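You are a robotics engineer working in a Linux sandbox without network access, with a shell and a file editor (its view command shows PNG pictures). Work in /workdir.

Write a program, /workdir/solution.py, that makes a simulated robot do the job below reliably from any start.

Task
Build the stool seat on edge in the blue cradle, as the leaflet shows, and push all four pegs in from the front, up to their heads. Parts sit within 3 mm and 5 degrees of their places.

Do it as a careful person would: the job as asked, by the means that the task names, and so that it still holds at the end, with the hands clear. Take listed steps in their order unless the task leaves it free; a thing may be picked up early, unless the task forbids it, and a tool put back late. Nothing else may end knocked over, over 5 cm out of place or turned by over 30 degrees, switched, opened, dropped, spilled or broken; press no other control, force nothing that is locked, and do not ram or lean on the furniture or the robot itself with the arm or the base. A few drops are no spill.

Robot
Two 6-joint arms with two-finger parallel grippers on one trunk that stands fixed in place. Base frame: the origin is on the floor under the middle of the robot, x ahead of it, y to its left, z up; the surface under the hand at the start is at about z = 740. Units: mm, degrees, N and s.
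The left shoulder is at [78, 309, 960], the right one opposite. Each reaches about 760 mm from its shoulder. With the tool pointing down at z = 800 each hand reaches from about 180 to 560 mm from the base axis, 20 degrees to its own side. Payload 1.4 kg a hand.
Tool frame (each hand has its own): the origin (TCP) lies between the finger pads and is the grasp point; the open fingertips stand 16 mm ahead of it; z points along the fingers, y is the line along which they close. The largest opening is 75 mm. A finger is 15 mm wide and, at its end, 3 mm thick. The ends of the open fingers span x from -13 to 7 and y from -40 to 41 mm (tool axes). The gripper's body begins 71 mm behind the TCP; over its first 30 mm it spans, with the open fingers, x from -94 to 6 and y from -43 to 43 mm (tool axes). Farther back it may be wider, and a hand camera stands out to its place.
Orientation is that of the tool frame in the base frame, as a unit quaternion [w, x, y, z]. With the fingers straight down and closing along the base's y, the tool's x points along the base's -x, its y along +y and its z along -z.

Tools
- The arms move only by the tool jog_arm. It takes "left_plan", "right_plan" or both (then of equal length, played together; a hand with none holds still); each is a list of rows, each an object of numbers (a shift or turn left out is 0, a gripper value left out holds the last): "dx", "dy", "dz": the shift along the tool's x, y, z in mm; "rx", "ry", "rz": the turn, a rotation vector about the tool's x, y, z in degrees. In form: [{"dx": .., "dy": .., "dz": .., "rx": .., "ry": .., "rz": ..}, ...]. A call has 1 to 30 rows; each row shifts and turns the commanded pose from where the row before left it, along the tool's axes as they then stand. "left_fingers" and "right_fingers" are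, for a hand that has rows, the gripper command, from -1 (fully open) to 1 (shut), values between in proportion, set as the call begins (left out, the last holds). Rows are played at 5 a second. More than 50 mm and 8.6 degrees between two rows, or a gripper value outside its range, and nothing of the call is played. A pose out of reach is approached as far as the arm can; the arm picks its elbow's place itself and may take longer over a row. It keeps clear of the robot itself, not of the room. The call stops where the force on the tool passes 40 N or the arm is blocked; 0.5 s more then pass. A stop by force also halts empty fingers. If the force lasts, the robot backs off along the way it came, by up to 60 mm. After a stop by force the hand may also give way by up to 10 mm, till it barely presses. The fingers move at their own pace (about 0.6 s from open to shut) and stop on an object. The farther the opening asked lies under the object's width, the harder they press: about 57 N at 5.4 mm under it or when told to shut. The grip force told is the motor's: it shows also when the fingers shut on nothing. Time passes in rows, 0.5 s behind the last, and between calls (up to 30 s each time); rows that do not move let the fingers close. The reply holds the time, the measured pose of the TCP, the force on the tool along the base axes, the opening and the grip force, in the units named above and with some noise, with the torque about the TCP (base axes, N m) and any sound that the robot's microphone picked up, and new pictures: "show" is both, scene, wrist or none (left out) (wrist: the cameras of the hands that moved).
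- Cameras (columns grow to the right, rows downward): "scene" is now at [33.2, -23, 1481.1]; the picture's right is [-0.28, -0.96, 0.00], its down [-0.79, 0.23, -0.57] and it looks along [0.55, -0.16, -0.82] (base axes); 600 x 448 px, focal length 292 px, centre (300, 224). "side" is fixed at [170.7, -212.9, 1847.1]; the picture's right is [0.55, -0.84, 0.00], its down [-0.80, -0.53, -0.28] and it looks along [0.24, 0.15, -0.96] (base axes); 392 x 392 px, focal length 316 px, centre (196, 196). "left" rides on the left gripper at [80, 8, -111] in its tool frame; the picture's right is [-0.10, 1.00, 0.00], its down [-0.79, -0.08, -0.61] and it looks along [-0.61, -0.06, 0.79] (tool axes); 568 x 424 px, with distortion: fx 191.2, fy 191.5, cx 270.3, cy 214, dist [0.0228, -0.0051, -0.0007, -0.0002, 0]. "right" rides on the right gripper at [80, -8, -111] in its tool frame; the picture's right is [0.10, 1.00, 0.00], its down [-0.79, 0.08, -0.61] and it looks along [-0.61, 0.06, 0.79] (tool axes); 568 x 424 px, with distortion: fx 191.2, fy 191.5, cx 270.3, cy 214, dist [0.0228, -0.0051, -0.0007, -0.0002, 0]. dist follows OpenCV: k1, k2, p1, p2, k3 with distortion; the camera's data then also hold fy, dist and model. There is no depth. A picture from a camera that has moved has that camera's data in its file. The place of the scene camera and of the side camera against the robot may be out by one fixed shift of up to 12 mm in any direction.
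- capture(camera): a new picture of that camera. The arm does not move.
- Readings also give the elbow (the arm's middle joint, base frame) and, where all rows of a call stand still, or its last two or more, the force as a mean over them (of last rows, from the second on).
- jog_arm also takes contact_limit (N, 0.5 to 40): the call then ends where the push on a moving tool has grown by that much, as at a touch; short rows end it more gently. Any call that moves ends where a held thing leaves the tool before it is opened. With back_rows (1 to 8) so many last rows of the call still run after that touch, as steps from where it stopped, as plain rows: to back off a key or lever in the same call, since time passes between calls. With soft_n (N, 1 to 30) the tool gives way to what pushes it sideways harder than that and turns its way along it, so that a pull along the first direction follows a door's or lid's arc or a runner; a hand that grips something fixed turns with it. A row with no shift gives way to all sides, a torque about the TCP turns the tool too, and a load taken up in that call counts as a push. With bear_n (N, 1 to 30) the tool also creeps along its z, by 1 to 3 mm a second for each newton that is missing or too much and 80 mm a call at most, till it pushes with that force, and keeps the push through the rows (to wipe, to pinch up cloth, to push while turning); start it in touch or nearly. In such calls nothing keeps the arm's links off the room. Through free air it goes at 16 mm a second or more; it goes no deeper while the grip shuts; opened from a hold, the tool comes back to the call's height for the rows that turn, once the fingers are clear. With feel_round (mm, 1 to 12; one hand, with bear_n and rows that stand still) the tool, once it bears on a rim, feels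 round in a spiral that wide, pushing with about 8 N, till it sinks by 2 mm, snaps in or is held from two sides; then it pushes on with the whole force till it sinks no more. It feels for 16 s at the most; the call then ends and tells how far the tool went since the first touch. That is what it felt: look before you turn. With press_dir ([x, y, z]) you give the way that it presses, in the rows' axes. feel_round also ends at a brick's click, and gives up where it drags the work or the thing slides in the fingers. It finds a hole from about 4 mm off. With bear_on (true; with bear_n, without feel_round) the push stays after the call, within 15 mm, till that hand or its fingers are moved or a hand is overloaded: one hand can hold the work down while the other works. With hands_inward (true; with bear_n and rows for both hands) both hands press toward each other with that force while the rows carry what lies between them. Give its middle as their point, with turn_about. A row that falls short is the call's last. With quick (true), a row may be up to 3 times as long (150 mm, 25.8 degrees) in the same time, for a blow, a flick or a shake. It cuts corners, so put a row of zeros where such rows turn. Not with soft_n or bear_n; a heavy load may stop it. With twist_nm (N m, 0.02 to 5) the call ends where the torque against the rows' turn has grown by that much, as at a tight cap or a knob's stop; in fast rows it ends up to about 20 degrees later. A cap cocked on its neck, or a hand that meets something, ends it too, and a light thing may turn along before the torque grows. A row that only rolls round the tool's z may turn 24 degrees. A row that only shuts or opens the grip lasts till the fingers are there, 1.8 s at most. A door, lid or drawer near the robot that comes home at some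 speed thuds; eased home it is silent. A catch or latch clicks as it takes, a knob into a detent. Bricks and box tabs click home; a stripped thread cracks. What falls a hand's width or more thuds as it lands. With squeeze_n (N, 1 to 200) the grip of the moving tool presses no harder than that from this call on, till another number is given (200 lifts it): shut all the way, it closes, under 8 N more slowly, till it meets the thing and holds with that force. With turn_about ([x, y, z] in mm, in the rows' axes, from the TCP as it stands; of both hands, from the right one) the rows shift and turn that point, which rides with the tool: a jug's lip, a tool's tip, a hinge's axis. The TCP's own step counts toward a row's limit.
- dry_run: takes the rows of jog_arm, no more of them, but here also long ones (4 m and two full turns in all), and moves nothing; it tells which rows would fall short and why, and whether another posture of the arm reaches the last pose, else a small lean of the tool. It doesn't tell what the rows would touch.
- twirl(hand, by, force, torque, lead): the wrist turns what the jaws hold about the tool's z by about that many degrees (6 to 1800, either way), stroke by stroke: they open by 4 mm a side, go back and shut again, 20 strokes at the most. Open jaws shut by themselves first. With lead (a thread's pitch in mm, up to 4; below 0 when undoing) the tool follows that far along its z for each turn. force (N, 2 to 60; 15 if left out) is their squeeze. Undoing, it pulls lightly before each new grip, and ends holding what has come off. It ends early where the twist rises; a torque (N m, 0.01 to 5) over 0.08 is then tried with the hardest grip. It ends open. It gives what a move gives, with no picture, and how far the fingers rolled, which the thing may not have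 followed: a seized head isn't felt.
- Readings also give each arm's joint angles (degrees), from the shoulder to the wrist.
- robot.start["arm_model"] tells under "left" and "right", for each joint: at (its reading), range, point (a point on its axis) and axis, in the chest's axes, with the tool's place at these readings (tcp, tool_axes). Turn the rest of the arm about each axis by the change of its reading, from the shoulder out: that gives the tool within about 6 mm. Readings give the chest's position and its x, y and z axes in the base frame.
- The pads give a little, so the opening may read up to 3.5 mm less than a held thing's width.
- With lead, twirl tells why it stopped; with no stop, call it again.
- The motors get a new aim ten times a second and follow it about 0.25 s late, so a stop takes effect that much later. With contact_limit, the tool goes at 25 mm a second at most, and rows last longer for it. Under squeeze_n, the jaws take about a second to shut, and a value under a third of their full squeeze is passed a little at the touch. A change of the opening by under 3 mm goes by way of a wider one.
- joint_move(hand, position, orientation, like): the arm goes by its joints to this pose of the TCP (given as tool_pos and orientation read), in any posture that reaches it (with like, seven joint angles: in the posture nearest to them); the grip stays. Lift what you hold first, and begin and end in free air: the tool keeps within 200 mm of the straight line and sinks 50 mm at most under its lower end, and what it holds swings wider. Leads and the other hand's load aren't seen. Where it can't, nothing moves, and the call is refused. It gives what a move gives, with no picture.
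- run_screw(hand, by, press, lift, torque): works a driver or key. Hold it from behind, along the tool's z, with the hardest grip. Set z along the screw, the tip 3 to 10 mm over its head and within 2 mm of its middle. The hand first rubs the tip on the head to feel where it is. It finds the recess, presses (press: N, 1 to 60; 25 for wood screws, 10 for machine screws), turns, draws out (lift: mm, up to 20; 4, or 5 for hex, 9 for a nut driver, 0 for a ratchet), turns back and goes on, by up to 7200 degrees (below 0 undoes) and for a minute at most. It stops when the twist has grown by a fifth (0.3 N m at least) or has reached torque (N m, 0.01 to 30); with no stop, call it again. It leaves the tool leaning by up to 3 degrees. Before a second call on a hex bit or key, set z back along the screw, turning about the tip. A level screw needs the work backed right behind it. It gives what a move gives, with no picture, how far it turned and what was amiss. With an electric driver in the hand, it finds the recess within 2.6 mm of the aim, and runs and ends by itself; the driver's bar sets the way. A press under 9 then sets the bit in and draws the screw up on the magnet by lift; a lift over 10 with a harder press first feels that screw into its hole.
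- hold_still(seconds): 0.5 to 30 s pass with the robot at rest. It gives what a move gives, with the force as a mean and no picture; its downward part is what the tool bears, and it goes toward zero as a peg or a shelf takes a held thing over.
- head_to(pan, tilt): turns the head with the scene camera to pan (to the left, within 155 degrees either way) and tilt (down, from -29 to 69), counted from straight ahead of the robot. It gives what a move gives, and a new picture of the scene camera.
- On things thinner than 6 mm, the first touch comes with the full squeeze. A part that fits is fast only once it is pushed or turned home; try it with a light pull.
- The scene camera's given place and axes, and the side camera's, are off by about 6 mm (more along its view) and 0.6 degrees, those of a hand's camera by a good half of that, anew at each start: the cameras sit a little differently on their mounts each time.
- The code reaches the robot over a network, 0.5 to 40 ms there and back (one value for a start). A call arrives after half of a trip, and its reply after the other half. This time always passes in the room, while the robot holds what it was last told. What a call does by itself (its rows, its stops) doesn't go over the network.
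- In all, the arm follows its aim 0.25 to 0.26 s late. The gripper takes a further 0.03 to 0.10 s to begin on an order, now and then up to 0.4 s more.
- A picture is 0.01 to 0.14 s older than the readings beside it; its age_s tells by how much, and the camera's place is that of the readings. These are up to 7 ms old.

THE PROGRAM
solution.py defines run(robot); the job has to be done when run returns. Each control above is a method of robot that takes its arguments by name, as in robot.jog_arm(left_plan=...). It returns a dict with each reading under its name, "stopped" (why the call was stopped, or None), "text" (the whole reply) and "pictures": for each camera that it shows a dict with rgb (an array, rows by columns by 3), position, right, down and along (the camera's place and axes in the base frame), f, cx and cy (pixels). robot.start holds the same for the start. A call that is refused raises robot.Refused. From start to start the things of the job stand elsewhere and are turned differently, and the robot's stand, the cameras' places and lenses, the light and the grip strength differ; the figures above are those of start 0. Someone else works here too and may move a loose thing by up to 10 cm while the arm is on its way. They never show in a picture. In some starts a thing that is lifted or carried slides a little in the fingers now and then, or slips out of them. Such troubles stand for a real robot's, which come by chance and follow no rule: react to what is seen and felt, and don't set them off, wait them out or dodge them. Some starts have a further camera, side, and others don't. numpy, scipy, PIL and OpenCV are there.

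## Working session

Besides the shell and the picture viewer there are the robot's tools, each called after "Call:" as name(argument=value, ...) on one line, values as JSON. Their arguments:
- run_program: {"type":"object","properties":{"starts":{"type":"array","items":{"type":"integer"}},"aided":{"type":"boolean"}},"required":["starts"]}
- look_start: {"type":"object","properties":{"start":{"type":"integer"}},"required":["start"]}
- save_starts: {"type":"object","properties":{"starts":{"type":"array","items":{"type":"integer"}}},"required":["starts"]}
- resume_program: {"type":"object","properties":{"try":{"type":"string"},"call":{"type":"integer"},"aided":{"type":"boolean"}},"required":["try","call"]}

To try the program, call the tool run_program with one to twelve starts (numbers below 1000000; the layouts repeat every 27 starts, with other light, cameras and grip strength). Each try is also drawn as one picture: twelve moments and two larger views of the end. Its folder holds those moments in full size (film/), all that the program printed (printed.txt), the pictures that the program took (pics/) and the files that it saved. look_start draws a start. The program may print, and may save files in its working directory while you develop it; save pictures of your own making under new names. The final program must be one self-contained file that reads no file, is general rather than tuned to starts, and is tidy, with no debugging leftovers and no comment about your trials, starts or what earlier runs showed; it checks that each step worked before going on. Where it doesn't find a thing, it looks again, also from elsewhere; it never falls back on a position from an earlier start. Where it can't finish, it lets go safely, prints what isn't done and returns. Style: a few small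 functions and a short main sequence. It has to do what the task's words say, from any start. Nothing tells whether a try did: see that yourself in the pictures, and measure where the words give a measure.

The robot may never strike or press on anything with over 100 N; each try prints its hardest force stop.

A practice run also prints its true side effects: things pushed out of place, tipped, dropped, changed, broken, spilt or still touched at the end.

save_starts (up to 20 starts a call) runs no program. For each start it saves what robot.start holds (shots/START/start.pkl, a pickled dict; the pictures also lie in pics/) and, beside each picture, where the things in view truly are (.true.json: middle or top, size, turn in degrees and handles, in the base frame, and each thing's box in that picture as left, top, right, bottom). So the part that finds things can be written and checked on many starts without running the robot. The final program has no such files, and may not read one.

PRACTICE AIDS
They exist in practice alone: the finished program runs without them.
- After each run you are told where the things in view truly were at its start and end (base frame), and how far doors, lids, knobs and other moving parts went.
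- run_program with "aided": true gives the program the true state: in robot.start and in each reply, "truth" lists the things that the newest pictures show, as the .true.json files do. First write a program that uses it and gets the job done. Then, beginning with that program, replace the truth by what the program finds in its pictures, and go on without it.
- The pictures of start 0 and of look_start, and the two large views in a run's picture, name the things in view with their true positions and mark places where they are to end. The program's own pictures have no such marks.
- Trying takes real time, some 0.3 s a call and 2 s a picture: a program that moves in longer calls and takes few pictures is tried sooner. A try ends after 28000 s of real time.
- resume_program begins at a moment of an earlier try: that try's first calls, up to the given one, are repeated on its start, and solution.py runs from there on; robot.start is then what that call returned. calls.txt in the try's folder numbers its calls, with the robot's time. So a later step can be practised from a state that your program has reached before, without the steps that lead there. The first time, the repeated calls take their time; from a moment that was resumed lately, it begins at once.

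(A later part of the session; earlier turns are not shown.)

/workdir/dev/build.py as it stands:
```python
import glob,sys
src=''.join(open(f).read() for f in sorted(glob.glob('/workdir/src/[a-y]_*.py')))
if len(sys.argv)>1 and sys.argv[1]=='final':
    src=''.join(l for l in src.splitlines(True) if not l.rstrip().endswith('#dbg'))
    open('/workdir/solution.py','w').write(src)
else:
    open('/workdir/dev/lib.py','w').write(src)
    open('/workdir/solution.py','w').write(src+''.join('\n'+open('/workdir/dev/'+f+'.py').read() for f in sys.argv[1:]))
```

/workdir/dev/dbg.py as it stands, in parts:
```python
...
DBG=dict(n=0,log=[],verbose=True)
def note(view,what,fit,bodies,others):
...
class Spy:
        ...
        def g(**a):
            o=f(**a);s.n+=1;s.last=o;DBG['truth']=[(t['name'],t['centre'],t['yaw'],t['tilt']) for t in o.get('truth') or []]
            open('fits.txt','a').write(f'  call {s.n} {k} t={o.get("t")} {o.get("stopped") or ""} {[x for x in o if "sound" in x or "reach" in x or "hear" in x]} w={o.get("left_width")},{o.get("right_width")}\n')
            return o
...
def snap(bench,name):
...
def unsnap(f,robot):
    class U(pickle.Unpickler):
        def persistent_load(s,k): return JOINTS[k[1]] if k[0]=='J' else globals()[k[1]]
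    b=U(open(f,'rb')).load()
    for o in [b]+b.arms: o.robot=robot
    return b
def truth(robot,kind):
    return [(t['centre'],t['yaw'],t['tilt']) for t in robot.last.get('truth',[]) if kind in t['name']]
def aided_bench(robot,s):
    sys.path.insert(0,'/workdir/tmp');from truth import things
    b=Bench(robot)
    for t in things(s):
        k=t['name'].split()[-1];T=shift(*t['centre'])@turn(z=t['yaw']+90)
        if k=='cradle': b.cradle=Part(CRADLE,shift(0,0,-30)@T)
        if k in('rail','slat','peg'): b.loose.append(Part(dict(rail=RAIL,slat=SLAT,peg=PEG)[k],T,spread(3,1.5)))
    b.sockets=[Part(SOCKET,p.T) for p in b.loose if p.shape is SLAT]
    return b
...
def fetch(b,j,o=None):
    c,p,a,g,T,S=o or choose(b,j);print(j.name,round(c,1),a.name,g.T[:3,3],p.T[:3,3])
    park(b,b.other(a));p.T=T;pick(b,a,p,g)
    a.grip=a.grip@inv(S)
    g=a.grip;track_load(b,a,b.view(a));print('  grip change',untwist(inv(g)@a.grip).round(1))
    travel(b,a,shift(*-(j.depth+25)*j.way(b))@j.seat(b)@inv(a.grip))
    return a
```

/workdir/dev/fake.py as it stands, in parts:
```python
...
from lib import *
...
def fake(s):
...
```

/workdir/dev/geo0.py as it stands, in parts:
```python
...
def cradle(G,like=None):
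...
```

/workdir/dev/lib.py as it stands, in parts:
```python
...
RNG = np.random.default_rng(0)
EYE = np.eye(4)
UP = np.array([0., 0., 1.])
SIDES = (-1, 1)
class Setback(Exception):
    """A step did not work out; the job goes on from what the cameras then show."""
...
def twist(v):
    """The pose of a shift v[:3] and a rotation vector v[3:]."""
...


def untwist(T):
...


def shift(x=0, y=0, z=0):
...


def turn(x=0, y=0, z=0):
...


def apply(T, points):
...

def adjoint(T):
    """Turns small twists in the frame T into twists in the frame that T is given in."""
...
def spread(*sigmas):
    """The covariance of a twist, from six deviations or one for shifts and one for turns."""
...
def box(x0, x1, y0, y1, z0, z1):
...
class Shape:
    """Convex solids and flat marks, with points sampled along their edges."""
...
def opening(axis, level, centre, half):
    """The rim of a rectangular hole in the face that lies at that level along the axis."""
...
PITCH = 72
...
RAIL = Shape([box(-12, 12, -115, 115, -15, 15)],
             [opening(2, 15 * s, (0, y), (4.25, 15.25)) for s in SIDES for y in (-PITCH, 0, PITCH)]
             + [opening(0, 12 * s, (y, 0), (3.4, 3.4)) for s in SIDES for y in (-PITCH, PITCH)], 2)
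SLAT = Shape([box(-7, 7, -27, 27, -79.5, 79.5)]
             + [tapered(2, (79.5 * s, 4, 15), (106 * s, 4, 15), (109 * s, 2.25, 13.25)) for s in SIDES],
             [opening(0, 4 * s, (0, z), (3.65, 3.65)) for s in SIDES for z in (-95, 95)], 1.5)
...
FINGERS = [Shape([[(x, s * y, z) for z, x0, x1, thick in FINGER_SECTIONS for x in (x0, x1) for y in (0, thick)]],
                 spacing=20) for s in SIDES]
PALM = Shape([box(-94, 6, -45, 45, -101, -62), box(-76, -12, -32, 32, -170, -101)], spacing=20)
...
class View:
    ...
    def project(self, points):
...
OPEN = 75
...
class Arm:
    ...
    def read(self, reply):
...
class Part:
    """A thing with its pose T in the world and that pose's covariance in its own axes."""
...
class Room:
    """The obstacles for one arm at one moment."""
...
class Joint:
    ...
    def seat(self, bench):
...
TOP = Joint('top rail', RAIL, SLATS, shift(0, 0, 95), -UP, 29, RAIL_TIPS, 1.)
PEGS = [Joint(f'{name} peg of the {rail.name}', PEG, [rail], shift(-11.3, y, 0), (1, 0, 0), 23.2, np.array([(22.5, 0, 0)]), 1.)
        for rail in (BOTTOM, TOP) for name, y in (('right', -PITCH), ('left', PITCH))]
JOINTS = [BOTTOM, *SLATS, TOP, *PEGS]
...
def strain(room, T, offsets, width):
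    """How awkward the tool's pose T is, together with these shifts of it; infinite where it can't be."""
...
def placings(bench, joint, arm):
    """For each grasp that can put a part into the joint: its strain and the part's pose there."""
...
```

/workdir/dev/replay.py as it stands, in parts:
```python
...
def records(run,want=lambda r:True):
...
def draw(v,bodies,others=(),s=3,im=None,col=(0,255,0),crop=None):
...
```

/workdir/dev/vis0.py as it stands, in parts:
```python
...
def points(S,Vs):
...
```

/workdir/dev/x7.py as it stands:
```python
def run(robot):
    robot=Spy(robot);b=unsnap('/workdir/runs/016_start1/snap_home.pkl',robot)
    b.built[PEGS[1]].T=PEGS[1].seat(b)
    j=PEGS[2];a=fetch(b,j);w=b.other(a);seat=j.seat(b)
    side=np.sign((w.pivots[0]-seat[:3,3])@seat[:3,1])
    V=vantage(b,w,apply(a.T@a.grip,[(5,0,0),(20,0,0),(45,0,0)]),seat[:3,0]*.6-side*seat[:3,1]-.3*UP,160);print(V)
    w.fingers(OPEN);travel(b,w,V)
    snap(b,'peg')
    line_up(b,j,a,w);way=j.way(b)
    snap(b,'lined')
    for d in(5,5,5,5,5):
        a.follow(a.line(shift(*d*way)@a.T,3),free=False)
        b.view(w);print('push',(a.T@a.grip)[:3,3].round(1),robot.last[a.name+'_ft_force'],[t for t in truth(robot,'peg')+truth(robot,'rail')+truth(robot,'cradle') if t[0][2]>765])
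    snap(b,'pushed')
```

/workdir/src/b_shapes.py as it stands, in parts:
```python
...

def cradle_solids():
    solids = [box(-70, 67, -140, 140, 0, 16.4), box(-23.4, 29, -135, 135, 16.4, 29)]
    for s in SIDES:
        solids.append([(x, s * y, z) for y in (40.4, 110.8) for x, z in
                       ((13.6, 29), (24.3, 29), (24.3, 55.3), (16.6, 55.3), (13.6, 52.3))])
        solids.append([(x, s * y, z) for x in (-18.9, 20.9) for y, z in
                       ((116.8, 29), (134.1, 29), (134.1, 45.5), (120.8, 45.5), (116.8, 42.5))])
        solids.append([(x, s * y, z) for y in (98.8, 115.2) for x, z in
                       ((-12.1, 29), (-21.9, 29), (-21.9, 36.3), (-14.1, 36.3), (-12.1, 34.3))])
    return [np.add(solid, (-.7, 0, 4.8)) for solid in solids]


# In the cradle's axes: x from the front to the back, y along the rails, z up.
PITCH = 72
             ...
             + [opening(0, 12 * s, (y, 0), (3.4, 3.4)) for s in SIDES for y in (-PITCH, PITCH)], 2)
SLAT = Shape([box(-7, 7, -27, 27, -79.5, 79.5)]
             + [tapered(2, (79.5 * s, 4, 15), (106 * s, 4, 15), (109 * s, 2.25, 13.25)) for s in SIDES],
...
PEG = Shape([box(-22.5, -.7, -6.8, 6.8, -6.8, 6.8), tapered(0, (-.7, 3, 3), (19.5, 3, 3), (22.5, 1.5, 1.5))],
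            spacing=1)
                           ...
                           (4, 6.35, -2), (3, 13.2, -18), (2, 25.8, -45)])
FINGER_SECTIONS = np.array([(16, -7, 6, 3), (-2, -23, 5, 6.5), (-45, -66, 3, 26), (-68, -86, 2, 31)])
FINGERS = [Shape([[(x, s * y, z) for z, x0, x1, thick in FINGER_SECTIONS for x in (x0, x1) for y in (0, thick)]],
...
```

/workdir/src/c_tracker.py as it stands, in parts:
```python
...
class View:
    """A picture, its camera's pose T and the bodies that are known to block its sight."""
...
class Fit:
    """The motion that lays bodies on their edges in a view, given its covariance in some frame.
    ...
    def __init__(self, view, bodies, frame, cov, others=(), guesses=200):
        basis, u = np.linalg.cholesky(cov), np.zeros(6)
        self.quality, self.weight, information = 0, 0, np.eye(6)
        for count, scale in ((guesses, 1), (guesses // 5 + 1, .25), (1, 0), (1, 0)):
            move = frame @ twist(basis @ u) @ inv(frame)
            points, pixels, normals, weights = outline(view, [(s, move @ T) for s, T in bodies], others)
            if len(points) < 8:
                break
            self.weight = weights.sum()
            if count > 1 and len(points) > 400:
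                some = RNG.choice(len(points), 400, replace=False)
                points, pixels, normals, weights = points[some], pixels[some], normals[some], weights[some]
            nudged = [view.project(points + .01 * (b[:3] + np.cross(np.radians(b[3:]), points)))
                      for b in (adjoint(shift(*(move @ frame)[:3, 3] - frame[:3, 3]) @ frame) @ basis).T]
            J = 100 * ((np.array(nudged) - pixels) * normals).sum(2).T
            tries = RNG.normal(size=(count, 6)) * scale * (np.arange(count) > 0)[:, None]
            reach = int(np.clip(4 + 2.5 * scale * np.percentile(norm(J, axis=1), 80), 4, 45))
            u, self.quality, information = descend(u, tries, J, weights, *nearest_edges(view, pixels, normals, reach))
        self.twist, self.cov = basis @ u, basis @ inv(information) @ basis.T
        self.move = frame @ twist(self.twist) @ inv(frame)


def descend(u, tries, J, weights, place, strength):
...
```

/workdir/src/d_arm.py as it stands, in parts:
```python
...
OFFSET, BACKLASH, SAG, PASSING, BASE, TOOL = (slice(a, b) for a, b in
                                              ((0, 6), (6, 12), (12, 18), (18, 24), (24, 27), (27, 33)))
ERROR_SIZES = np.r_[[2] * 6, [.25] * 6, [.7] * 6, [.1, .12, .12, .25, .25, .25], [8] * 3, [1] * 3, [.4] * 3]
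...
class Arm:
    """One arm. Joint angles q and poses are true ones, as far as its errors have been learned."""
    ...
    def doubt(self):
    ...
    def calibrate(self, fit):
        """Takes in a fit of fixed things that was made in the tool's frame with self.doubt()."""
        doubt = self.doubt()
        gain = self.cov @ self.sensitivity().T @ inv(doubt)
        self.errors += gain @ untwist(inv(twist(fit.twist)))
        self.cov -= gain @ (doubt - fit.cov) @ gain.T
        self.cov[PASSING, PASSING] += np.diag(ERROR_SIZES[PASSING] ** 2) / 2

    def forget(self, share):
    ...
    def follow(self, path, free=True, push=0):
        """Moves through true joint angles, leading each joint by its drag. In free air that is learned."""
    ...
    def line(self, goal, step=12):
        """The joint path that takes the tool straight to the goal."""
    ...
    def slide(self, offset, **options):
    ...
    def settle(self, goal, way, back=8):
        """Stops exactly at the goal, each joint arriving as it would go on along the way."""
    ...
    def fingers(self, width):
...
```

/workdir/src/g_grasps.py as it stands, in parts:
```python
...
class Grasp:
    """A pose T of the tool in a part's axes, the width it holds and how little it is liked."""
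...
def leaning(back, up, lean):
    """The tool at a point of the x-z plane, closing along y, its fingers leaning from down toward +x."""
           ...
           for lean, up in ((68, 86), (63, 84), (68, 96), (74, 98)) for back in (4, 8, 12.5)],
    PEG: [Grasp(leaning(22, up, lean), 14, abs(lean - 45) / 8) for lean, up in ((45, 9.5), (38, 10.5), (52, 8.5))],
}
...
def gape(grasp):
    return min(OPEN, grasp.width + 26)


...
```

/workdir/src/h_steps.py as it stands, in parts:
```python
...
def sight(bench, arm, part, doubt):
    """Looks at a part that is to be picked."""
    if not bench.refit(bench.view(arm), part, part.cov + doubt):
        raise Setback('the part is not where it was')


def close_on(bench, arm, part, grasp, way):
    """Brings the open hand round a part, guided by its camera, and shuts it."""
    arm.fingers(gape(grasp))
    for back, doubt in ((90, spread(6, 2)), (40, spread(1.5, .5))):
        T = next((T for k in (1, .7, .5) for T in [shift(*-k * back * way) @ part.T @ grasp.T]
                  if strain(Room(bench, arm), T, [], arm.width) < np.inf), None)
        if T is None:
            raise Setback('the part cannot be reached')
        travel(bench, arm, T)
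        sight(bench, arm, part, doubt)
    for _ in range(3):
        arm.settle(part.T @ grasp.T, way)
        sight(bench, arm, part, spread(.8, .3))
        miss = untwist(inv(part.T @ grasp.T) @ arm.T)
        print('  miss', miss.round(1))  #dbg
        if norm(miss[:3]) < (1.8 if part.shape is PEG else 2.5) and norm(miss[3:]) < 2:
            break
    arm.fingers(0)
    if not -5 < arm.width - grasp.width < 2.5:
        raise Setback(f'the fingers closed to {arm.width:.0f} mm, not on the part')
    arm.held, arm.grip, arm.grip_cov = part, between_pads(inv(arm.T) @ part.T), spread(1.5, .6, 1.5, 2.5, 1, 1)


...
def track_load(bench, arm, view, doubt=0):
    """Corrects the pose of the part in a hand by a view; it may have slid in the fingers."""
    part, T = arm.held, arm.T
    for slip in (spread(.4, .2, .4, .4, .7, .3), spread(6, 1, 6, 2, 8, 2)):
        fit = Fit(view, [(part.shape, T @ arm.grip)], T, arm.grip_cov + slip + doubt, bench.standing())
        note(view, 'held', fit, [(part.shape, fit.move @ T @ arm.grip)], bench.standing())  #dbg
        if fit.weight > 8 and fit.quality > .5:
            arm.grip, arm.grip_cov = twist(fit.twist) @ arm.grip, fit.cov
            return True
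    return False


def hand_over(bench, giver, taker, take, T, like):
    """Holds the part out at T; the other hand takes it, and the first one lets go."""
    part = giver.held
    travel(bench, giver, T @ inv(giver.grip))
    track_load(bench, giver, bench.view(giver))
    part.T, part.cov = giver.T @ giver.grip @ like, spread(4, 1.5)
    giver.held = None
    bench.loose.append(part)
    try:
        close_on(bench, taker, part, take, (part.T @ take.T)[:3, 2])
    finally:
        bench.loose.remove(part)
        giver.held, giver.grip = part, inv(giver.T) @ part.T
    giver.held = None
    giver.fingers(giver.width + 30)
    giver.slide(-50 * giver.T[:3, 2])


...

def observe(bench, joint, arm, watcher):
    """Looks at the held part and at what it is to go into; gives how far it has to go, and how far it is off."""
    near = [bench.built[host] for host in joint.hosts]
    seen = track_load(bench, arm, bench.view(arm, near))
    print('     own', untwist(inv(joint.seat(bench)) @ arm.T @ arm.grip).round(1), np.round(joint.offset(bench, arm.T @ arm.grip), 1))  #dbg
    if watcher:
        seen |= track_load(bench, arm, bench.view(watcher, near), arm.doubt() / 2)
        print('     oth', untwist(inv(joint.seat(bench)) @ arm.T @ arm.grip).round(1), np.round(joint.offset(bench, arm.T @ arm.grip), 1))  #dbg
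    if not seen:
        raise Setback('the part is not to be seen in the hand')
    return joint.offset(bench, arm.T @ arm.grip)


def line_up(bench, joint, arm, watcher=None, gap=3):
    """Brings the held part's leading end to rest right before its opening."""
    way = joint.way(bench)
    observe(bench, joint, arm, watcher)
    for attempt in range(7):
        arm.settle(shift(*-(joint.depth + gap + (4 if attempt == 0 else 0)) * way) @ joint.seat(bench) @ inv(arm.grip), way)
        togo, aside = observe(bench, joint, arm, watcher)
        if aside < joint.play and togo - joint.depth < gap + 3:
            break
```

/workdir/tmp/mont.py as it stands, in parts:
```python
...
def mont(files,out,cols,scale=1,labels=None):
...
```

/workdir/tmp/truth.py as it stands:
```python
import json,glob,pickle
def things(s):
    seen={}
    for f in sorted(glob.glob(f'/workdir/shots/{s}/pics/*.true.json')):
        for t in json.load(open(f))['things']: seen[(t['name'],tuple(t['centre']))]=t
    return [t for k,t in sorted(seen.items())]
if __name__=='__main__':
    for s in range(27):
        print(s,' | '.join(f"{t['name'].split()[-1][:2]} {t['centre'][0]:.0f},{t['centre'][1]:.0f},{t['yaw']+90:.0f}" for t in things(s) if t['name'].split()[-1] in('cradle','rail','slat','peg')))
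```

```bash
cd /workdir && python3 - <<'E'
s=open('src/b_shapes.py').read()
a=s.index("def cradle_solids");b=s.index("# In the cradle's axes")
s=s[:a]+'''def cradle_solids():
    solids = [box(-70.3, 66.8, -140, 140, 3.4, 20.1), box(-23.8, 28.3, -135, 135, 20.1, 33.2)]
    for s in SIDES:
        solids.append([(x, s * y, z) for y in (40.4, 110.8) for x, z in
                       ((12.9, 33.2), (23.2, 33.2), (23.2, 60), (15.9, 60), (12.9, 57))])
        solids.append([(x, s * y, z) for x in (-19.6, 19.8) for y, z in
                       ((116.2, 33.2), (133.6, 33.2), (133.6, 50), (120.3, 50), (116.2, 47))])
        solids.append([(x, s * y, z) for y in (98.4, 114.7) for x, z in
                       ((-13, 33.2), (-23.1, 33.2), (-23.1, 41), (-15.1, 41), (-13, 39))])
    return solids


'''+s[b:]
s=s.replace("box(-7, 7, -27, 27, -79.5, 79.5)","box(-6.8, 6.8, -26.8, 26.8, -79.5, 79.5)")
s=s.replace("[(16, -7, 6, 3), (-2, -23, 5, 6.5)","[(16, -12, 7, 3), (-2, -26, 6, 6.5)")
open('src/b_shapes.py','w').write(s)
s=open('src/g_grasps.py').read()
s=s.replace("Grasp(leaning(22, up, lean), 14, abs(lean - 45) / 8) for lean, up in ((45, 9.5), (38, 10.5), (52, 8.5))","Grasp(leaning(20.5, up, lean), 14, abs(lean - 45) / 8) for lean, up in ((45, 12), (38, 12.5), (52, 11))")
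s=s.replace("return min(OPEN, grasp.width + 26)","return min(OPEN, max(48, grasp.width + 26))")
open('src/g_grasps.py','w').write(s)
s=open('src/h_steps.py').read()
s=s.replace("(40, spread(1.5, .5))","(40, spread(1.5, .7))").replace("sight(bench, arm, part, spread(.8, .3))","sight(bench, arm, part, spread(1.5, .5))")
s=s.replace("(90, spread(6, 2))","(90, spread(6, 6, 1.5, .5, .5, 3))").replace("norm(miss[:3]) < (1.8 if part.shape is PEG else 2.5)","norm(miss[:3] * (1, .6, 1)) < 2.7")
open('src/h_steps.py','w').write(s)
E
sed -i 's/    b.built\[PEGS\[1\]\].T=PEGS\[1\].seat(b)/&\n    for p in b.loose: p.cov=spread(2,2,.5,.3,.3,2)/' dev/x7.py
python3 dev/build.py dbg x7
```

```text
(no output)
```

Call:
resume_program(try="016_start1", call=274, aided=true)

```text
start 1: the program ran to its end; ended at 551 s after 38 calls; force stops 0; side effects: seat peg is still touched; picture: runs/018_start1/film.png
truly, at the start (base frame, mm): seat slat middle [431.0, 316.0, 859.0], turned -83.0 degrees; seat slat middle [511.0, 326.0, 859.0], turned -83.0 degrees; seat slat middle [590.0, 335.0, 859.0], turned -83.0 degrees; mortised rail middle [481.0, -316.0, 764.0], turned -13.0 degrees; square peg middle [474.0, 211.0, 756.0], turned -83.0 degrees; square peg middle [448.0, -237.0, 756.0], turned -103.0 degrees; mortised rail middle [514.0, -384.0, 764.0], turned -22.0 degrees; square peg middle [573.0, 222.0, 756.0], turned -83.0 degrees; square peg middle [546.0, -258.0, 756.0], turned -103.0 degrees; seat cradle middle [507.0, -20.0, 770.0], turned -90.0 degrees; parts board middle [482.0, -311.0, 744.0], turned -103.0 degrees; parts board middle [516.0, 281.0, 759.0], turned -83.0 degrees
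truly, at the end (base frame, mm): seat slat middle [514.0, -20.0, 884.0], turned -90.0 degrees; seat slat middle [514.0, -92.0, 885.0], turned -90.0 degrees; seat slat middle [514.0, 52.0, 884.0], turned -90.0 degrees; mortised rail middle [522.0, -20.0, 979.0], turned 90.0 degrees; square peg middle [496.0, 52.0, 790.0], turned -89.0 degrees; square peg middle [497.0, -91.0, 980.0], turned -90.0 degrees; mortised rail middle [507.0, -20.0, 790.0], turned 90.0 degrees; square peg middle [573.0, 222.0, 756.0], turned -83.0 degrees; square peg middle [546.0, -258.0, 756.0], turned -103.0 degrees; seat cradle middle [507.0, -20.0, 770.0], turned -90.0 degrees; parts board middle [482.0, -311.0, 744.0], turned -103.0 degrees; seat leaflet middle [788.0, -52.0, 873.0], turned -93.0 degrees; parts board middle [515.0, 281.0, 759.0], turned -83.0 degrees
right peg of the top rail 1.1 right [-20.5   0.   12. ] [ 448. -237.  756.]
  miss [-0.8 -1.7  2.2  0.6  0.  -0. ]
  grip change [-1.1  0.5  1.   0.3  0.5  0. ]
[[ -0.8    0.5    0.33 441.31]
 [  0.28   0.8   -0.54  21.54]
 [ -0.53  -0.34  -0.78 985.86]
 [  0.     0.     0.     1.  ]]
SNAP peg call 14
     own [-53.4   1.9  -2.8  -0.2   1.2  -0.1] [53.4  3.2]
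     oth [-55.6   1.5  -2.1  -0.2   1.6  -0.2] [55.6  2.8]
     own [-30.6   1.9   1.9   0.5  -0.3  -0. ] [30.6  2. ]
     oth [-31.    1.7   2.5   0.6  -0.4   0. ] [31.   2.7]
     own [-26.9   0.3   0.8   0.1  -0.2  -0.1] [26.9  0.9]
     oth [-27.3   0.2   1.3   0.2  -0.3   0.2] [27.3  1.4]
     own [-26.1  -0.7  -1.8  -0.1   0.2  -0. ] [26.1  1.9]
     oth [-25.8  -0.5  -1.5   0.    0.1   0.3] [25.8  1.5]
     own [-26.4  -0.1  -0.9  -0.    0.2  -0. ] [26.4  1. ]
     oth [-26.3  -0.1  -0.2   0.1  -0.1   0. ] [26.3  0.1]
SNAP lined call 28
push [477.5 -92.3 980.1] [-6.8, -3.3, -2.0] [([496.0, 51.0, 789.0], -89.0, 92), ([474.0, -92.0, 978.0], -90.0, 91), ([508.0, -21.0, 979.0], 90.0, 0), ([508.0, -20.0, 789.0], 90.0, 0), ([507.0, -20.0, 770.0], -90.0, 0)]
push [484.5 -91.8 981.2] [-7.2, -3.9, -3.4] [([496.0, 51.0, 789.0], -89.0, 92), ([480.0, -91.0, 979.0], -90.0, 91), ([513.0, -20.0, 979.0], 90.0, 2), ([508.0, -20.0, 789.0], 90.0, 0), ([507.0, -20.0, 770.0], -90.0, 0)]
push [490.2 -92.3 982. ] [-7.7, -4.5, -2.7] [([496.0, 51.0, 789.0], -89.0, 91), ([486.0, -92.0, 980.0], -91.0, 91), ([515.0, -20.0, 979.0], 90.0, 2), ([507.0, -20.0, 789.0], 90.0, 1), ([507.0, -20.0, 770.0], -90.0, 0)]
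push [496.3 -92.3 982.4] [-8.2, -4.1, -3.5] [([496.0, 52.0, 790.0], -89.0, 89), ([492.0, -91.0, 980.0], -90.0, 91), ([521.0, -20.0, 979.0], 90.0, 4), ([507.0, -20.0, 790.0], 90.0, 3), ([507.0, -20.0, 770.0], -90.0, 0)]
push [502.2 -92.  981.8] [-8.6, -5.1, -3.3] [([496.0, 52.0, 790.0], -89.0, 89), ([497.0, -91.0, 980.0], -90.0, 91), ([522.0, -20.0, 979.0], 90.0, 4), ([507.0, -20.0, 790.0], 90.0, 3), ([507.0, -20.0, 770.0], -90.0, 0)]
SNAP pushed call 38
```

```bash
cd /workdir && cat > tmp/hold.py <<'E'
import sys; sys.path[:0]=['dev']
from fake import *
seen=set()
for s in range(27):
    b=fake(s);key=tuple(b.cradle.T[:2,3])
    if key in seen: continue
    seen.add(key)
    for j in JOINTS[:5]: b.built[j]=Part(j.shape,j.seat(b))
    S=TOP.seat(b);print(s,key,[round(np.degrees(np.arctan2(S[1,0],S[0,0])))])
    for a,sg in zip(b.arms,(1,-1)):
        room=Room(b,a,alone=True)
        A=[(l,strain(room,S@turn(z=-90*sg)@leaning(95,3,l),[-40*(S@turn(z=-90*sg)@leaning(95,3,l))[:3,2]],40)) for l in(35,48,60,70,80,90,100)]
        E=[]
        for h in(-20,0,20,40,60,80):
            for r in(90,-90):
                T=S@shift(-3,sg*112,0)@turn(z=-sg*h)@leaning(0,0,90)@turn(z=r*sg)
                E.append((h,'in' if (T[:3,0]@S[:3,1])*sg>0 else 'out',strain(room,T,[-40*T[:3,2]],45)))
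        P={j.name[0]+j.name[17]:min([c+g.cost for g,(c,_) in placings(b,j,a).items()],default=99) for j in PEGS}
        print('  ',a.name,' '.join(f'{l}:{c:.1f}' for l,c in A if c<99),'| E',' '.join(f'{h}{w}:{c:.1f}' for h,w,c in E if c<99),'| pegs',' '.join(f'{k}:{v:.1f}' for k,v in P.items()))
print(b.arms[0].limits)
E
python3 tmp/hold.py
```

```text
0 (np.float64(507.0), np.float64(-120.0)) [0]
   left 48:2.0 60:0.0 70:0.3 80:1.1 90:1.5 | E -20out:1.5 0out:1.1 20out:1.4 | pegs rb:99.0 lo:1.0 rt:99.0
   right  | E -20out:2.2 0out:2.4 20out:2.1 | pegs rb:1.0 lo:1.0 rt:1.0
1 (np.float64(507.0), np.float64(-20.0)) [0]
   left 48:1.8 60:0.7 70:0.9 80:1.9 | E -20out:1.3 0out:1.9 20out:1.9 | pegs rb:1.0 lo:1.0 rt:2.2
   right 48:2.4 60:1.7 70:1.5 80:2.0 | E -20out:1.7 0out:2.1 20out:2.1 | pegs rb:1.0 lo:1.0 rt:1.0
3 (np.float64(380.0), np.float64(-337.0)) [-45]
   left  | E -20out:0.0 0out:0.0 20out:0.0 | pegs rb:99.0 lo:99.0 rt:99.0
   right 35:1.8 48:2.1 | E  | pegs rb:2.7 lo:1.0 rt:1.0
4 (np.float64(507.0), np.float64(80.0)) [0]
   left  | E -20out:2.0 0out:2.3 20out:2.1 | pegs rb:1.0 lo:1.0 rt:1.0
   right 48:1.6 60:0.0 70:0.6 80:1.4 90:2.0 | E -20out:1.1 0out:1.4 20out:1.7 | pegs rb:1.0 lo:99.0 rt:1.0
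9 (np.float64(557.0), np.float64(-70.0)) [0]
   left 70:0.7 80:1.6 90:2.2 | E -20out:0.5 0out:1.0 20out:1.2 | pegs rb:99.0 lo:1.0 rt:99.0
   right  | E -20out:1.5 0out:1.8 20out:1.6 | pegs rb:1.0 lo:1.0 rt:1.0
10 (np.float64(507.0), np.float64(-70.0)) [0]
   left 48:1.5 60:0.0 70:0.6 80:1.5 90:2.1 | E -20out:1.0 0out:1.5 20out:1.7 | pegs rb:1.0 lo:1.0 rt:99.0
   right  | E -20out:2.0 0out:2.3 20out:2.1 | pegs rb:1.0 lo:1.0 rt:1.0
11 (np.float64(507.0), np.float64(30.0)) [0]
   left 60:2.0 70:2.0 | E -20out:1.7 0out:2.1 20out:2.1 | pegs rb:1.0 lo:1.0 rt:1.0
   right 48:1.7 60:0.5 70:0.8 80:1.8 | E -20out:1.3 0out:1.8 20out:1.9 | pegs rb:1.0 lo:99.0 rt:1.0
22 (np.float64(557.0), np.float64(30.0)) [0]
   left  | E -20out:1.3 0out:1.6 20out:1.5 | pegs rb:1.0 lo:1.0 rt:1.4
   right 70:1.1 80:1.9 | E -20out:0.8 0out:1.3 20out:1.4 | pegs rb:1.0 lo:99.0 rt:1.0
[[-148.  173.]
 [ -88.  118.]
 [   2.  175.]
 [ -88.   88.]
 [   2.  178.]
 [-118.  118.]]
```

```bash
cd /workdir
cp -r src src_v1
cat > src/e_bench.py <<'E'


# ---------------------------------------------------------------- the stool

class Joint:
    """Where a part goes in the cradle, what it goes into, which way, how deep, and its leading points."""

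    def __init__(self, name, shape, place, hosts, axis, depth, tips):
        self.name, self.shape, self.T, self.hosts = name, shape, shift(*place), hosts
        self.axis, self.depth, self.tips = np.array(axis, float), depth, np.array(tips, float)


RAIL_TIPS = [(0, -PITCH - 15, -15), (0, PITCH + 15, -15)]
BOTTOM = Joint('bottom rail', RAIL, (0, 0, 48.5), [], -UP, 27, RAIL_TIPS)
SLATS = [Joint(f'{name} slat', SLAT, (0, y, 143.5), [BOTTOM], -UP, 29, [(0, -15, -109), (0, 15, -109)])
         for name, y in (('middle', 0), ('right', -PITCH), ('left', PITCH))]
TOP = Joint('top rail', RAIL, (0, 0, 238.5), SLATS, -UP, 29, RAIL_TIPS)
PEGS = [Joint(f'{name} peg of the {hosts[0].name}', PEG, hosts[0].T[:3, 3] + (-11.3, y, 0), hosts, (1, 0, 0), 23.2, [(22.5, 0, 0)])
        for hosts in ([BOTTOM], [TOP, *SLATS]) for name, y in (('right', -PITCH), ('left', PITCH))]
JOINTS = [BOTTOM, *SLATS, TOP, *PEGS]


# ---------------------------------------------------------------- what stands on the bench

BOARD = 9  # the parts boards' height over the table


class Part:
    """A thing with its pose T in the world."""

    def __init__(self, shape, T):
        self.shape, self.T = shape, T


class Bench:
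    """The robot and all that is known of its workplace."""

    def __init__(self, robot):
        self.robot = robot
        self.arms = [Arm(robot, name) for name in ('left', 'right')]
        self.cradle, self.loose, self.sockets, self.built = None, [], [], []
        self.sway = EYE  # how the work has moved in the cradle

    def other(self, arm):
        return self.arms[arm is self.arms[0]]

    def seat(self, joint):
        return self.sway @ self.cradle.T @ joint.T

    def way(self, joint):
        return self.seat(joint)[:3, :3] @ joint.axis

    def offset(self, joint, T):
        """How far a part at T still has to go in, and how far its leading points are off to the side."""
        off = apply(inv(self.seat(joint)) @ T, joint.tips) - joint.tips
        togo = -off @ joint.axis
        return togo.max(), np.abs(off + togo[:, None] * joint.axis).max()

    def bodies(self, things):
        return [(thing.shape, self.seat(thing) if thing in JOINTS else thing.T) for thing in things]

    def standing(self, *but):
        """The bodies of all things that stand on the bench."""
        return self.bodies(thing for thing in [self.cradle, *self.built, *self.loose, *self.sockets] if thing not in but)

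    def loads(self):
        return [(arm.held.shape, arm.T @ arm.grip) for arm in self.arms if arm.held]

    def hands(self):
        return [body for arm in self.arms for T in [arm.T] for body in
                [(PALM, T), *((finger, T @ shift(y=s * arm.width / 2)) for s, finger in zip(SIDES, FINGERS))]]

    def fit(self, view, things, frame, cov):
        """Fits some of the things, moved as one, to a view."""
        fit = Fit(view, self.bodies(things), frame, cov, self.standing(*things) + self.loads())
        note(view, 'fixed' if self.cradle in things else 'near' if things[0] in JOINTS else 'part', fit, [(s, fit.move @ T) for s, T in self.bodies(things)], self.standing(*things) + self.loads())  #dbg
        return fit

    def view(self, arm, steady=True):
        """A new picture from a hand's camera. The arm is calibrated on the cradle, and on the work if that is steady."""
        reply = self.robot.jog_arm(**{arm.name + '_plan': [{}]}, show='wrist')
        arm.read(reply)
        view = View(reply['pictures'][arm.name])
        view.arm = arm  #dbg
        view.T, view.blockers = arm.T @ arm.mount, self.hands()
        fit = self.fit(view, [self.cradle, *self.built * steady], arm.T, arm.doubt())
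        if fit.weight > 40 and fit.quality > .5:
            arm.calibrate(fit)
        view.T, view.blockers = arm.T @ arm.mount, self.hands()
        return view

    def refit(self, view, part, cov):
        """Updates a part's pose from a view, if it shows there about where it is expected."""
        fit = self.fit(view, [part], part.T, cov)
        if fit.found:
            part.T = fit.move @ part.T
        return fit.found


E
sed -n '/^class Room/,$p' src_v1/e_bench.py >> src/e_bench.py
rm src/f_joints.py
python3 - <<'E'
s=open('src/c_tracker.py').read()
s=s.replace("        self.move = frame @ twist(self.twist) @ inv(frame)\n","        self.move = frame @ twist(self.twist) @ inv(frame)\n        self.found = self.weight > 8 and self.quality > .5\n")
open('src/c_tracker.py','w').write(s)
s=open('src/g_grasps.py').read()
s=s.replace("joint.seat(bench)","bench.seat(joint)").replace("joint.way(bench)","bench.way(joint)")
open('src/g_grasps.py','w').write(s)
s=open('src/d_arm.py').read()
s=s.replace("        self.cov[PASSING, PASSING] += np.diag(ERROR_SIZES[PASSING] ** 2) / 2\n","")
open('src/d_arm.py','w').write(s)
s=open('src/h_steps.py').read()
a=s.index("def observe")
s=s[:a]+'''def find_work(bench, joint, view, arm):
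    """How the parts that a joint goes into have moved from their rest, as an arm's view shows it."""
    bench.sway = EYE
    if not joint.hosts:
        return EYE
    foot = bench.seat(BOTTOM)
    A = adjoint(inv(arm.T) @ foot)
    play = spread(.7, .7, .2, .1, 2.5 if TOP in joint.hosts else .5, .3)
    fit = bench.fit(view, joint.hosts, arm.T, arm.doubt() + A @ play @ A.T)
    if not fit.found:
        raise Setback('the work is not to be seen in its place')
    return fit.move


def observe(bench, joint, arm, eyes):
    """Looks at the held part and at what it is to go into; gives how far it has to go, and how far it is off."""
    sways, seen = [], False
    for eye in eyes:
        view = bench.view(eye, steady=TOP not in joint.hosts)
        sways.append(find_work(bench, joint, view, eye))
        bench.sway, view.T = sways[0], sways[0] @ inv(sways[-1]) @ view.T
        seen |= track_load(bench, arm, view, (eye is not arm) * arm.doubt())
        print('    ', eye.name[0], untwist(inv(bench.seat(joint)) @ arm.T @ arm.grip).round(1), np.round(bench.offset(joint, arm.T @ arm.grip), 1), 'sway', untwist(inv(bench.cradle.T @ joint.T) @ sways[-1] @ bench.cradle.T @ joint.T).round(1))  #dbg
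    if not seen:
        raise Setback('the part is not to be seen in the hand')
    return bench.offset(joint, arm.T @ arm.grip)


def short_of(bench, joint, arm, togo):
    """The pose of the tool that leaves its part so far short of the seat."""
    return bench.seat(joint) @ shift(*-togo * joint.axis) @ inv(arm.grip)


def line_up(bench, joint, arm, eyes):
    """Brings the held part's leading end to rest right before its opening."""
    observe(bench, joint, arm, eyes)
    for attempt in range(7):
        arm.settle(short_of(bench, joint, arm, joint.depth + (7 if attempt == 0 else 4)), bench.way(joint))
        togo, aside = observe(bench, joint, arm, eyes)
        if aside < 1.1 + attempt / 10:
            break
    return togo


def shaken(arm, path):
    """The joint path with a tremble that keeps the joints, and the parts that rub, from sticking."""
    return [q + s * RNG.choice(SIDES, 6) * (.1, .1, .15, .3, .3, .3) for q in path for s in SIDES] + [path[-1]] * 2


def push_in(bench, joint, arm, eyes, togo, enough):
    """Pushes the held part in, step by step, till it is far enough or goes no further."""
    stalls = 0
    for _ in range(14):
        before = arm.T
        path = arm.line(short_of(bench, joint, arm, max(togo - 7, enough - 3) - 3 * stalls), 2.5)
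        arm.follow(shaken(arm, path) if stalls else path, free=False)
        togo, _ = observe(bench, joint, arm, eyes)
        stalls = stalls + 1 if (arm.T - before)[:3, 3] @ bench.way(joint) < 2 else 0
        print('  push', round(togo, 1), stalls, bench.robot.last[arm.name + '_ft_force'], truth_near(bench, joint))  #dbg
        if togo < enough or stalls > 2:
            break
    return togo
'''
s=s.replace("bench.refit(bench.view(arm), part, part.cov + doubt)","bench.refit(bench.view(arm), part, doubt)")
s=s.replace("    part.T, part.cov = giver.T @ giver.grip @ like, spread(4, 1.5)\n","    part.T = giver.T @ giver.grip @ like\n")
s=s.replace("if fit.weight > 8 and fit.quality > .5:","if fit.found:")
open('src/h_steps.py','w').write(s)
s=open('dev/dbg.py').read()
s=s.replace("j.way(b)","b.way(j)").replace("j.seat(b)","b.seat(j)").replace("    return b\ndef truth","    if isinstance(b.built,dict): b.built=list(b.built);b.sway=EYE\n    return b\ndef truth").replace(",T,spread(3,1.5))",",T)")
s+='''
def truth_near(b,j):
    C=b.cradle.T;out=[]
    for n,c,yaw,tilt in DBG.get('truth') or []:
        k=n.split()[-1];l=apply(inv(C),c)
        if any(dict(rail=RAIL,slat=SLAT,peg=PEG).get(k) is x.shape and norm(l-x.T[:3,3])<45 for x in [j]+j.hosts[:1]): out.append(f'{k}{l.round().astype(int)}{tilt}')
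    return ' '.join(out)
'''
open('dev/dbg.py','w').write(s)
s=open('dev/fake.py').read()
open('dev/fake.py','w').write(s)
E
tail -1 runs/018_start1/calls.txt
cat > dev/x8.py <<'E'
def run(robot):
    robot=Spy(robot);b=unsnap('/workdir/runs/018_start1/snap_lined.pkl',robot)
    j=PEGS[2];w,a=b.arms
    togo,_=observe(b,j,a,[a,w])
    push_in(b,j,a,[a,w],togo,6)
    snap(b,'pushed')
    a.fingers(a.width+12);b.view(w);print(truth_near(b,j));a.held=None;a.slide(-45*b.way(j));b.view(w);print(truth_near(b,j))
    snap(b,'let')
E
python3 dev/build.py dbg x8
```

```text
312 551.0 s jog_arm
```

Call:
resume_program(try="018_start1", call=302, aided=true)

```text
start 1: the program ran to its end; ended at 585 s after 36 calls; force stops 0; side effects: none; picture: runs/019_start1/film.png
truly, at the start (base frame, mm): seat slat middle [431.0, 316.0, 859.0], turned -83.0 degrees; seat slat middle [511.0, 326.0, 859.0], turned -83.0 degrees; seat slat middle [590.0, 335.0, 859.0], turned -83.0 degrees; mortised rail middle [481.0, -316.0, 764.0], turned -13.0 degrees; square peg middle [474.0, 211.0, 756.0], turned -83.0 degrees; square peg middle [448.0, -237.0, 756.0], turned -103.0 degrees; mortised rail middle [514.0, -384.0, 764.0], turned -22.0 degrees; square peg middle [573.0, 222.0, 756.0], turned -83.0 degrees; square peg middle [546.0, -258.0, 756.0], turned -103.0 degrees; seat cradle middle [507.0, -20.0, 770.0], turned -90.0 degrees; parts board middle [482.0, -311.0, 744.0], turned -103.0 degrees; parts board middle [516.0, 281.0, 759.0], turned -83.0 degrees
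truly, at the end (base frame, mm): seat slat middle [507.0, -20.0, 884.0], turned -90.0 degrees; seat slat middle [507.0, -92.0, 884.0], turned -90.0 degrees; seat slat middle [507.0, 52.0, 884.0], turned -90.0 degrees; mortised rail middle [507.0, -20.0, 979.0], turned 90.0 degrees; square peg middle [495.0, 52.0, 789.0], turned -89.0 degrees; square peg middle [489.0, -92.0, 978.0], turned -90.0 degrees; mortised rail middle [507.0, -20.0, 789.0], turned 90.0 degrees; square peg middle [573.0, 222.0, 756.0], turned -83.0 degrees; square peg middle [546.0, -258.0, 756.0], turned -103.0 degrees; seat cradle middle [507.0, -20.0, 770.0], turned -90.0 degrees; parts board middle [482.0, -311.0, 744.0], turned -103.0 degrees; parts board middle [515.0, 281.0, 759.0], turned -83.0 degrees; seat leaflet middle [788.0, -52.0, 873.0], turned -93.0 degrees
 7.1 -0.7  0.3 -0.1  2.  -0.1]
     l [-22.4   1.8   0.5   0.3  -1.6  -0. ] [22.5  1.8] sway [ 7.7  0.2  1.4 -0.   2.4 -0.4]
  push 22.5 0 [-7.7, -3.9, -3.3] rail[  6  -1 239]2 peg[-29 -70 239]91
     r [-10.8  -0.2   0.1  -0.1   1.2  -0.1] [10.8  0.4] sway [ 2.7 -0.8  1.5  0.   0.7 -0.1]
     l [-10.8  -0.2   0.1  -0.1   1.2  -0.1] [10.8  0.4] sway [ 2.2  0.4  0.8 -0.1  0.9 -0.4]
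  push 10.8 0 [-6.6, -3.5, -3.4] rail[  0   0 239]0 peg[-22 -72 239]89
     r [-9.7  0.2 -0.8  0.3 -2.  -0. ] [9.7 0.2] sway [ 8.2 -0.3  2.1 -0.1  2.6  0.2]
     l [-9.7  0.2 -0.8  0.3 -2.  -0. ] [9.7 0.2] sway [ 8.5  0.6  1.5 -0.2  2.8 -0.4]
  push 9.7 0 [-0.5, 1.4, 3.8] rail[  6   0 239]2 peg[-15 -72 239]91
     r [-6.7  0.1 -0.3 -0.3 -1.1  0. ] [6.7 0.1] sway [11.9 -0.6  2.3 -0.   3.6 -0. ]
     l [-6.7  0.1 -0.3 -0.3 -1.1  0. ] [6.7 0.1] sway [11.9  0.7  1.6 -0.1  3.8 -0.4]
  push 6.7 0 [-8.3, -4.5, -3.8] rail[  9   0 239]3 peg[ -9 -72 240]89
     r [-6.8  0.1 -0.1 -0.3 -0.6  0.1] [6.8 0.1] sway [14.8 -0.5  2.3 -0.   4.4 -0.1]
     l [-6.8  0.1 -0.1 -0.3 -0.6  0.1] [6.8 0.1] sway [14.7  0.7  1.6 -0.1  4.6 -0.4]
  push 6.8 0 [-8.2, -4.5, -3.8] rail[ 12   0 239]3 peg[ -6 -72 240]87
     r [-6.7  0.1  0.  -0.1 -0.3  0.1] [6.7 0.1] sway [16.3 -0.6  2.3  0.   4.8 -0.1]
     l [-6.7  0.1  0.  -0.1 -0.3  0.1] [6.7 0.1] sway [16.5  0.5  1.7 -0.1  5.1 -0.4]
  push 6.7 1 [-8.1, -4.5, -3.4] rail[ 14   0 239]4 peg[ -4 -72 241]87
     r [-5.7  0.  -0.  -0.1  0.   0.6] [5.7 0.3] sway [18.  -0.5  2.4 -0.1  5.3 -0. ]
     l [-6.3 -0.1  0.4 -0.   0.2  0.7] [6.3 0.3] sway [18.3  1.3  1.7 -0.1  5.8 -0.2]
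  push 6.3 0 [-3.3, -2.6, -5.8] rail[ 15   1 239]4 peg[ -3 -71 241]86
     r [-5.8  0.  -0.2 -0.  -0.3  0.4] [5.8 0.2] sway [18.8 -0.2  3.  -0.1  5.6  0. ]
     l [-6.4 -0.1  0.   0.  -0.2  0.4] [6.4 0.1] sway [20.4  1.6  1.6 -0.1  6.6  0.1]
  push 6.4 1 [-9.8, -6.9, -3.2] rail[ 16   1 239]5 peg[ -1 -71 241]86
     r [-7.  -0.3  0.6 -0.3  1.   0.2] [7.  0.2] sway [18.9  0.2  2.8 -0.2  5.6  0.1]
     l [-6.7 -0.3  0.8 -0.3  1.   0.2] [6.7 0.4] sway [19.3  1.2  2.  -0.2  5.8 -0.3]
  push 6.7 2 [-4.1, 0.9, -4.7] rail[ 16   0 240]5 peg[ -1 -71 242]85
     r [-6.6 -0.5 -0.2 -0.7  1.   0.2] [6.6 0.6] sway [19.5 -0.9  2.4  0.1  5.7  0.2]
     l [-6.6 -0.5 -0.2 -0.7  1.   0.2] [6.6 0.6] sway [20.1  1.6  1.7 -0.1  5.9 -0.2]
  push 6.6 3 [-6.1, -4.2, 1.7] rail[ 16   0 239]5 peg[ -1 -72 240]85
SNAP pushed call 32
rail[ 15   0 239]5 peg[ -2 -72 240]89
rail[  0   0 239]0 peg[-18 -72 238]94
SNAP let call 36
```

```bash
cd /workdir && python3 - <<'E'
import sys;sys.path[:0]=['dev','tmp']
from replay import *
R=records('019_start1',lambda r:r['what']=='held' and r['arm']=='left')
ims=[]
for r in (R[1],R[2],R[5],R[-1]):
    v=r['view'];bl=v.blockers;v.blockers=[]
    c=v.project(r['bodies'][0][1][:3,3]);s=6
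    im=draw(v,r['bodies'],bl[4:],s=s)
    tip=Shape([],[([(7,y,0),(7,y,16),(-13,y,16),(-26,y,-2)],(0,1,0)) for y in(3,)],1)
    for u in v.project(apply(bl[4][1] if 0 else bl[5][1],tip.points)): cv2.circle(im,tuple(((u+.5)*s).astype(int)),1,(0,0,255),-1)
    x,y=(c*s).astype(int);ims.append(im[max(0,y-350):y+350,max(0,x-380):x+380])
    print(untwist(inv(r['bodies'][0][1])@bl[3][1]))
mont(ims,'tmp/m.png',2,1)
E
```

```text
[-12.22   0.38   8.9    0.12 132.74  -0.68]
[-12.04   0.41   8.45   0.13 133.07  -0.67]
[-12.6    0.37   7.81   0.18 132.53  -0.7 ]
[-11.38   0.6    8.03  -0.29 134.61   0.08]
```

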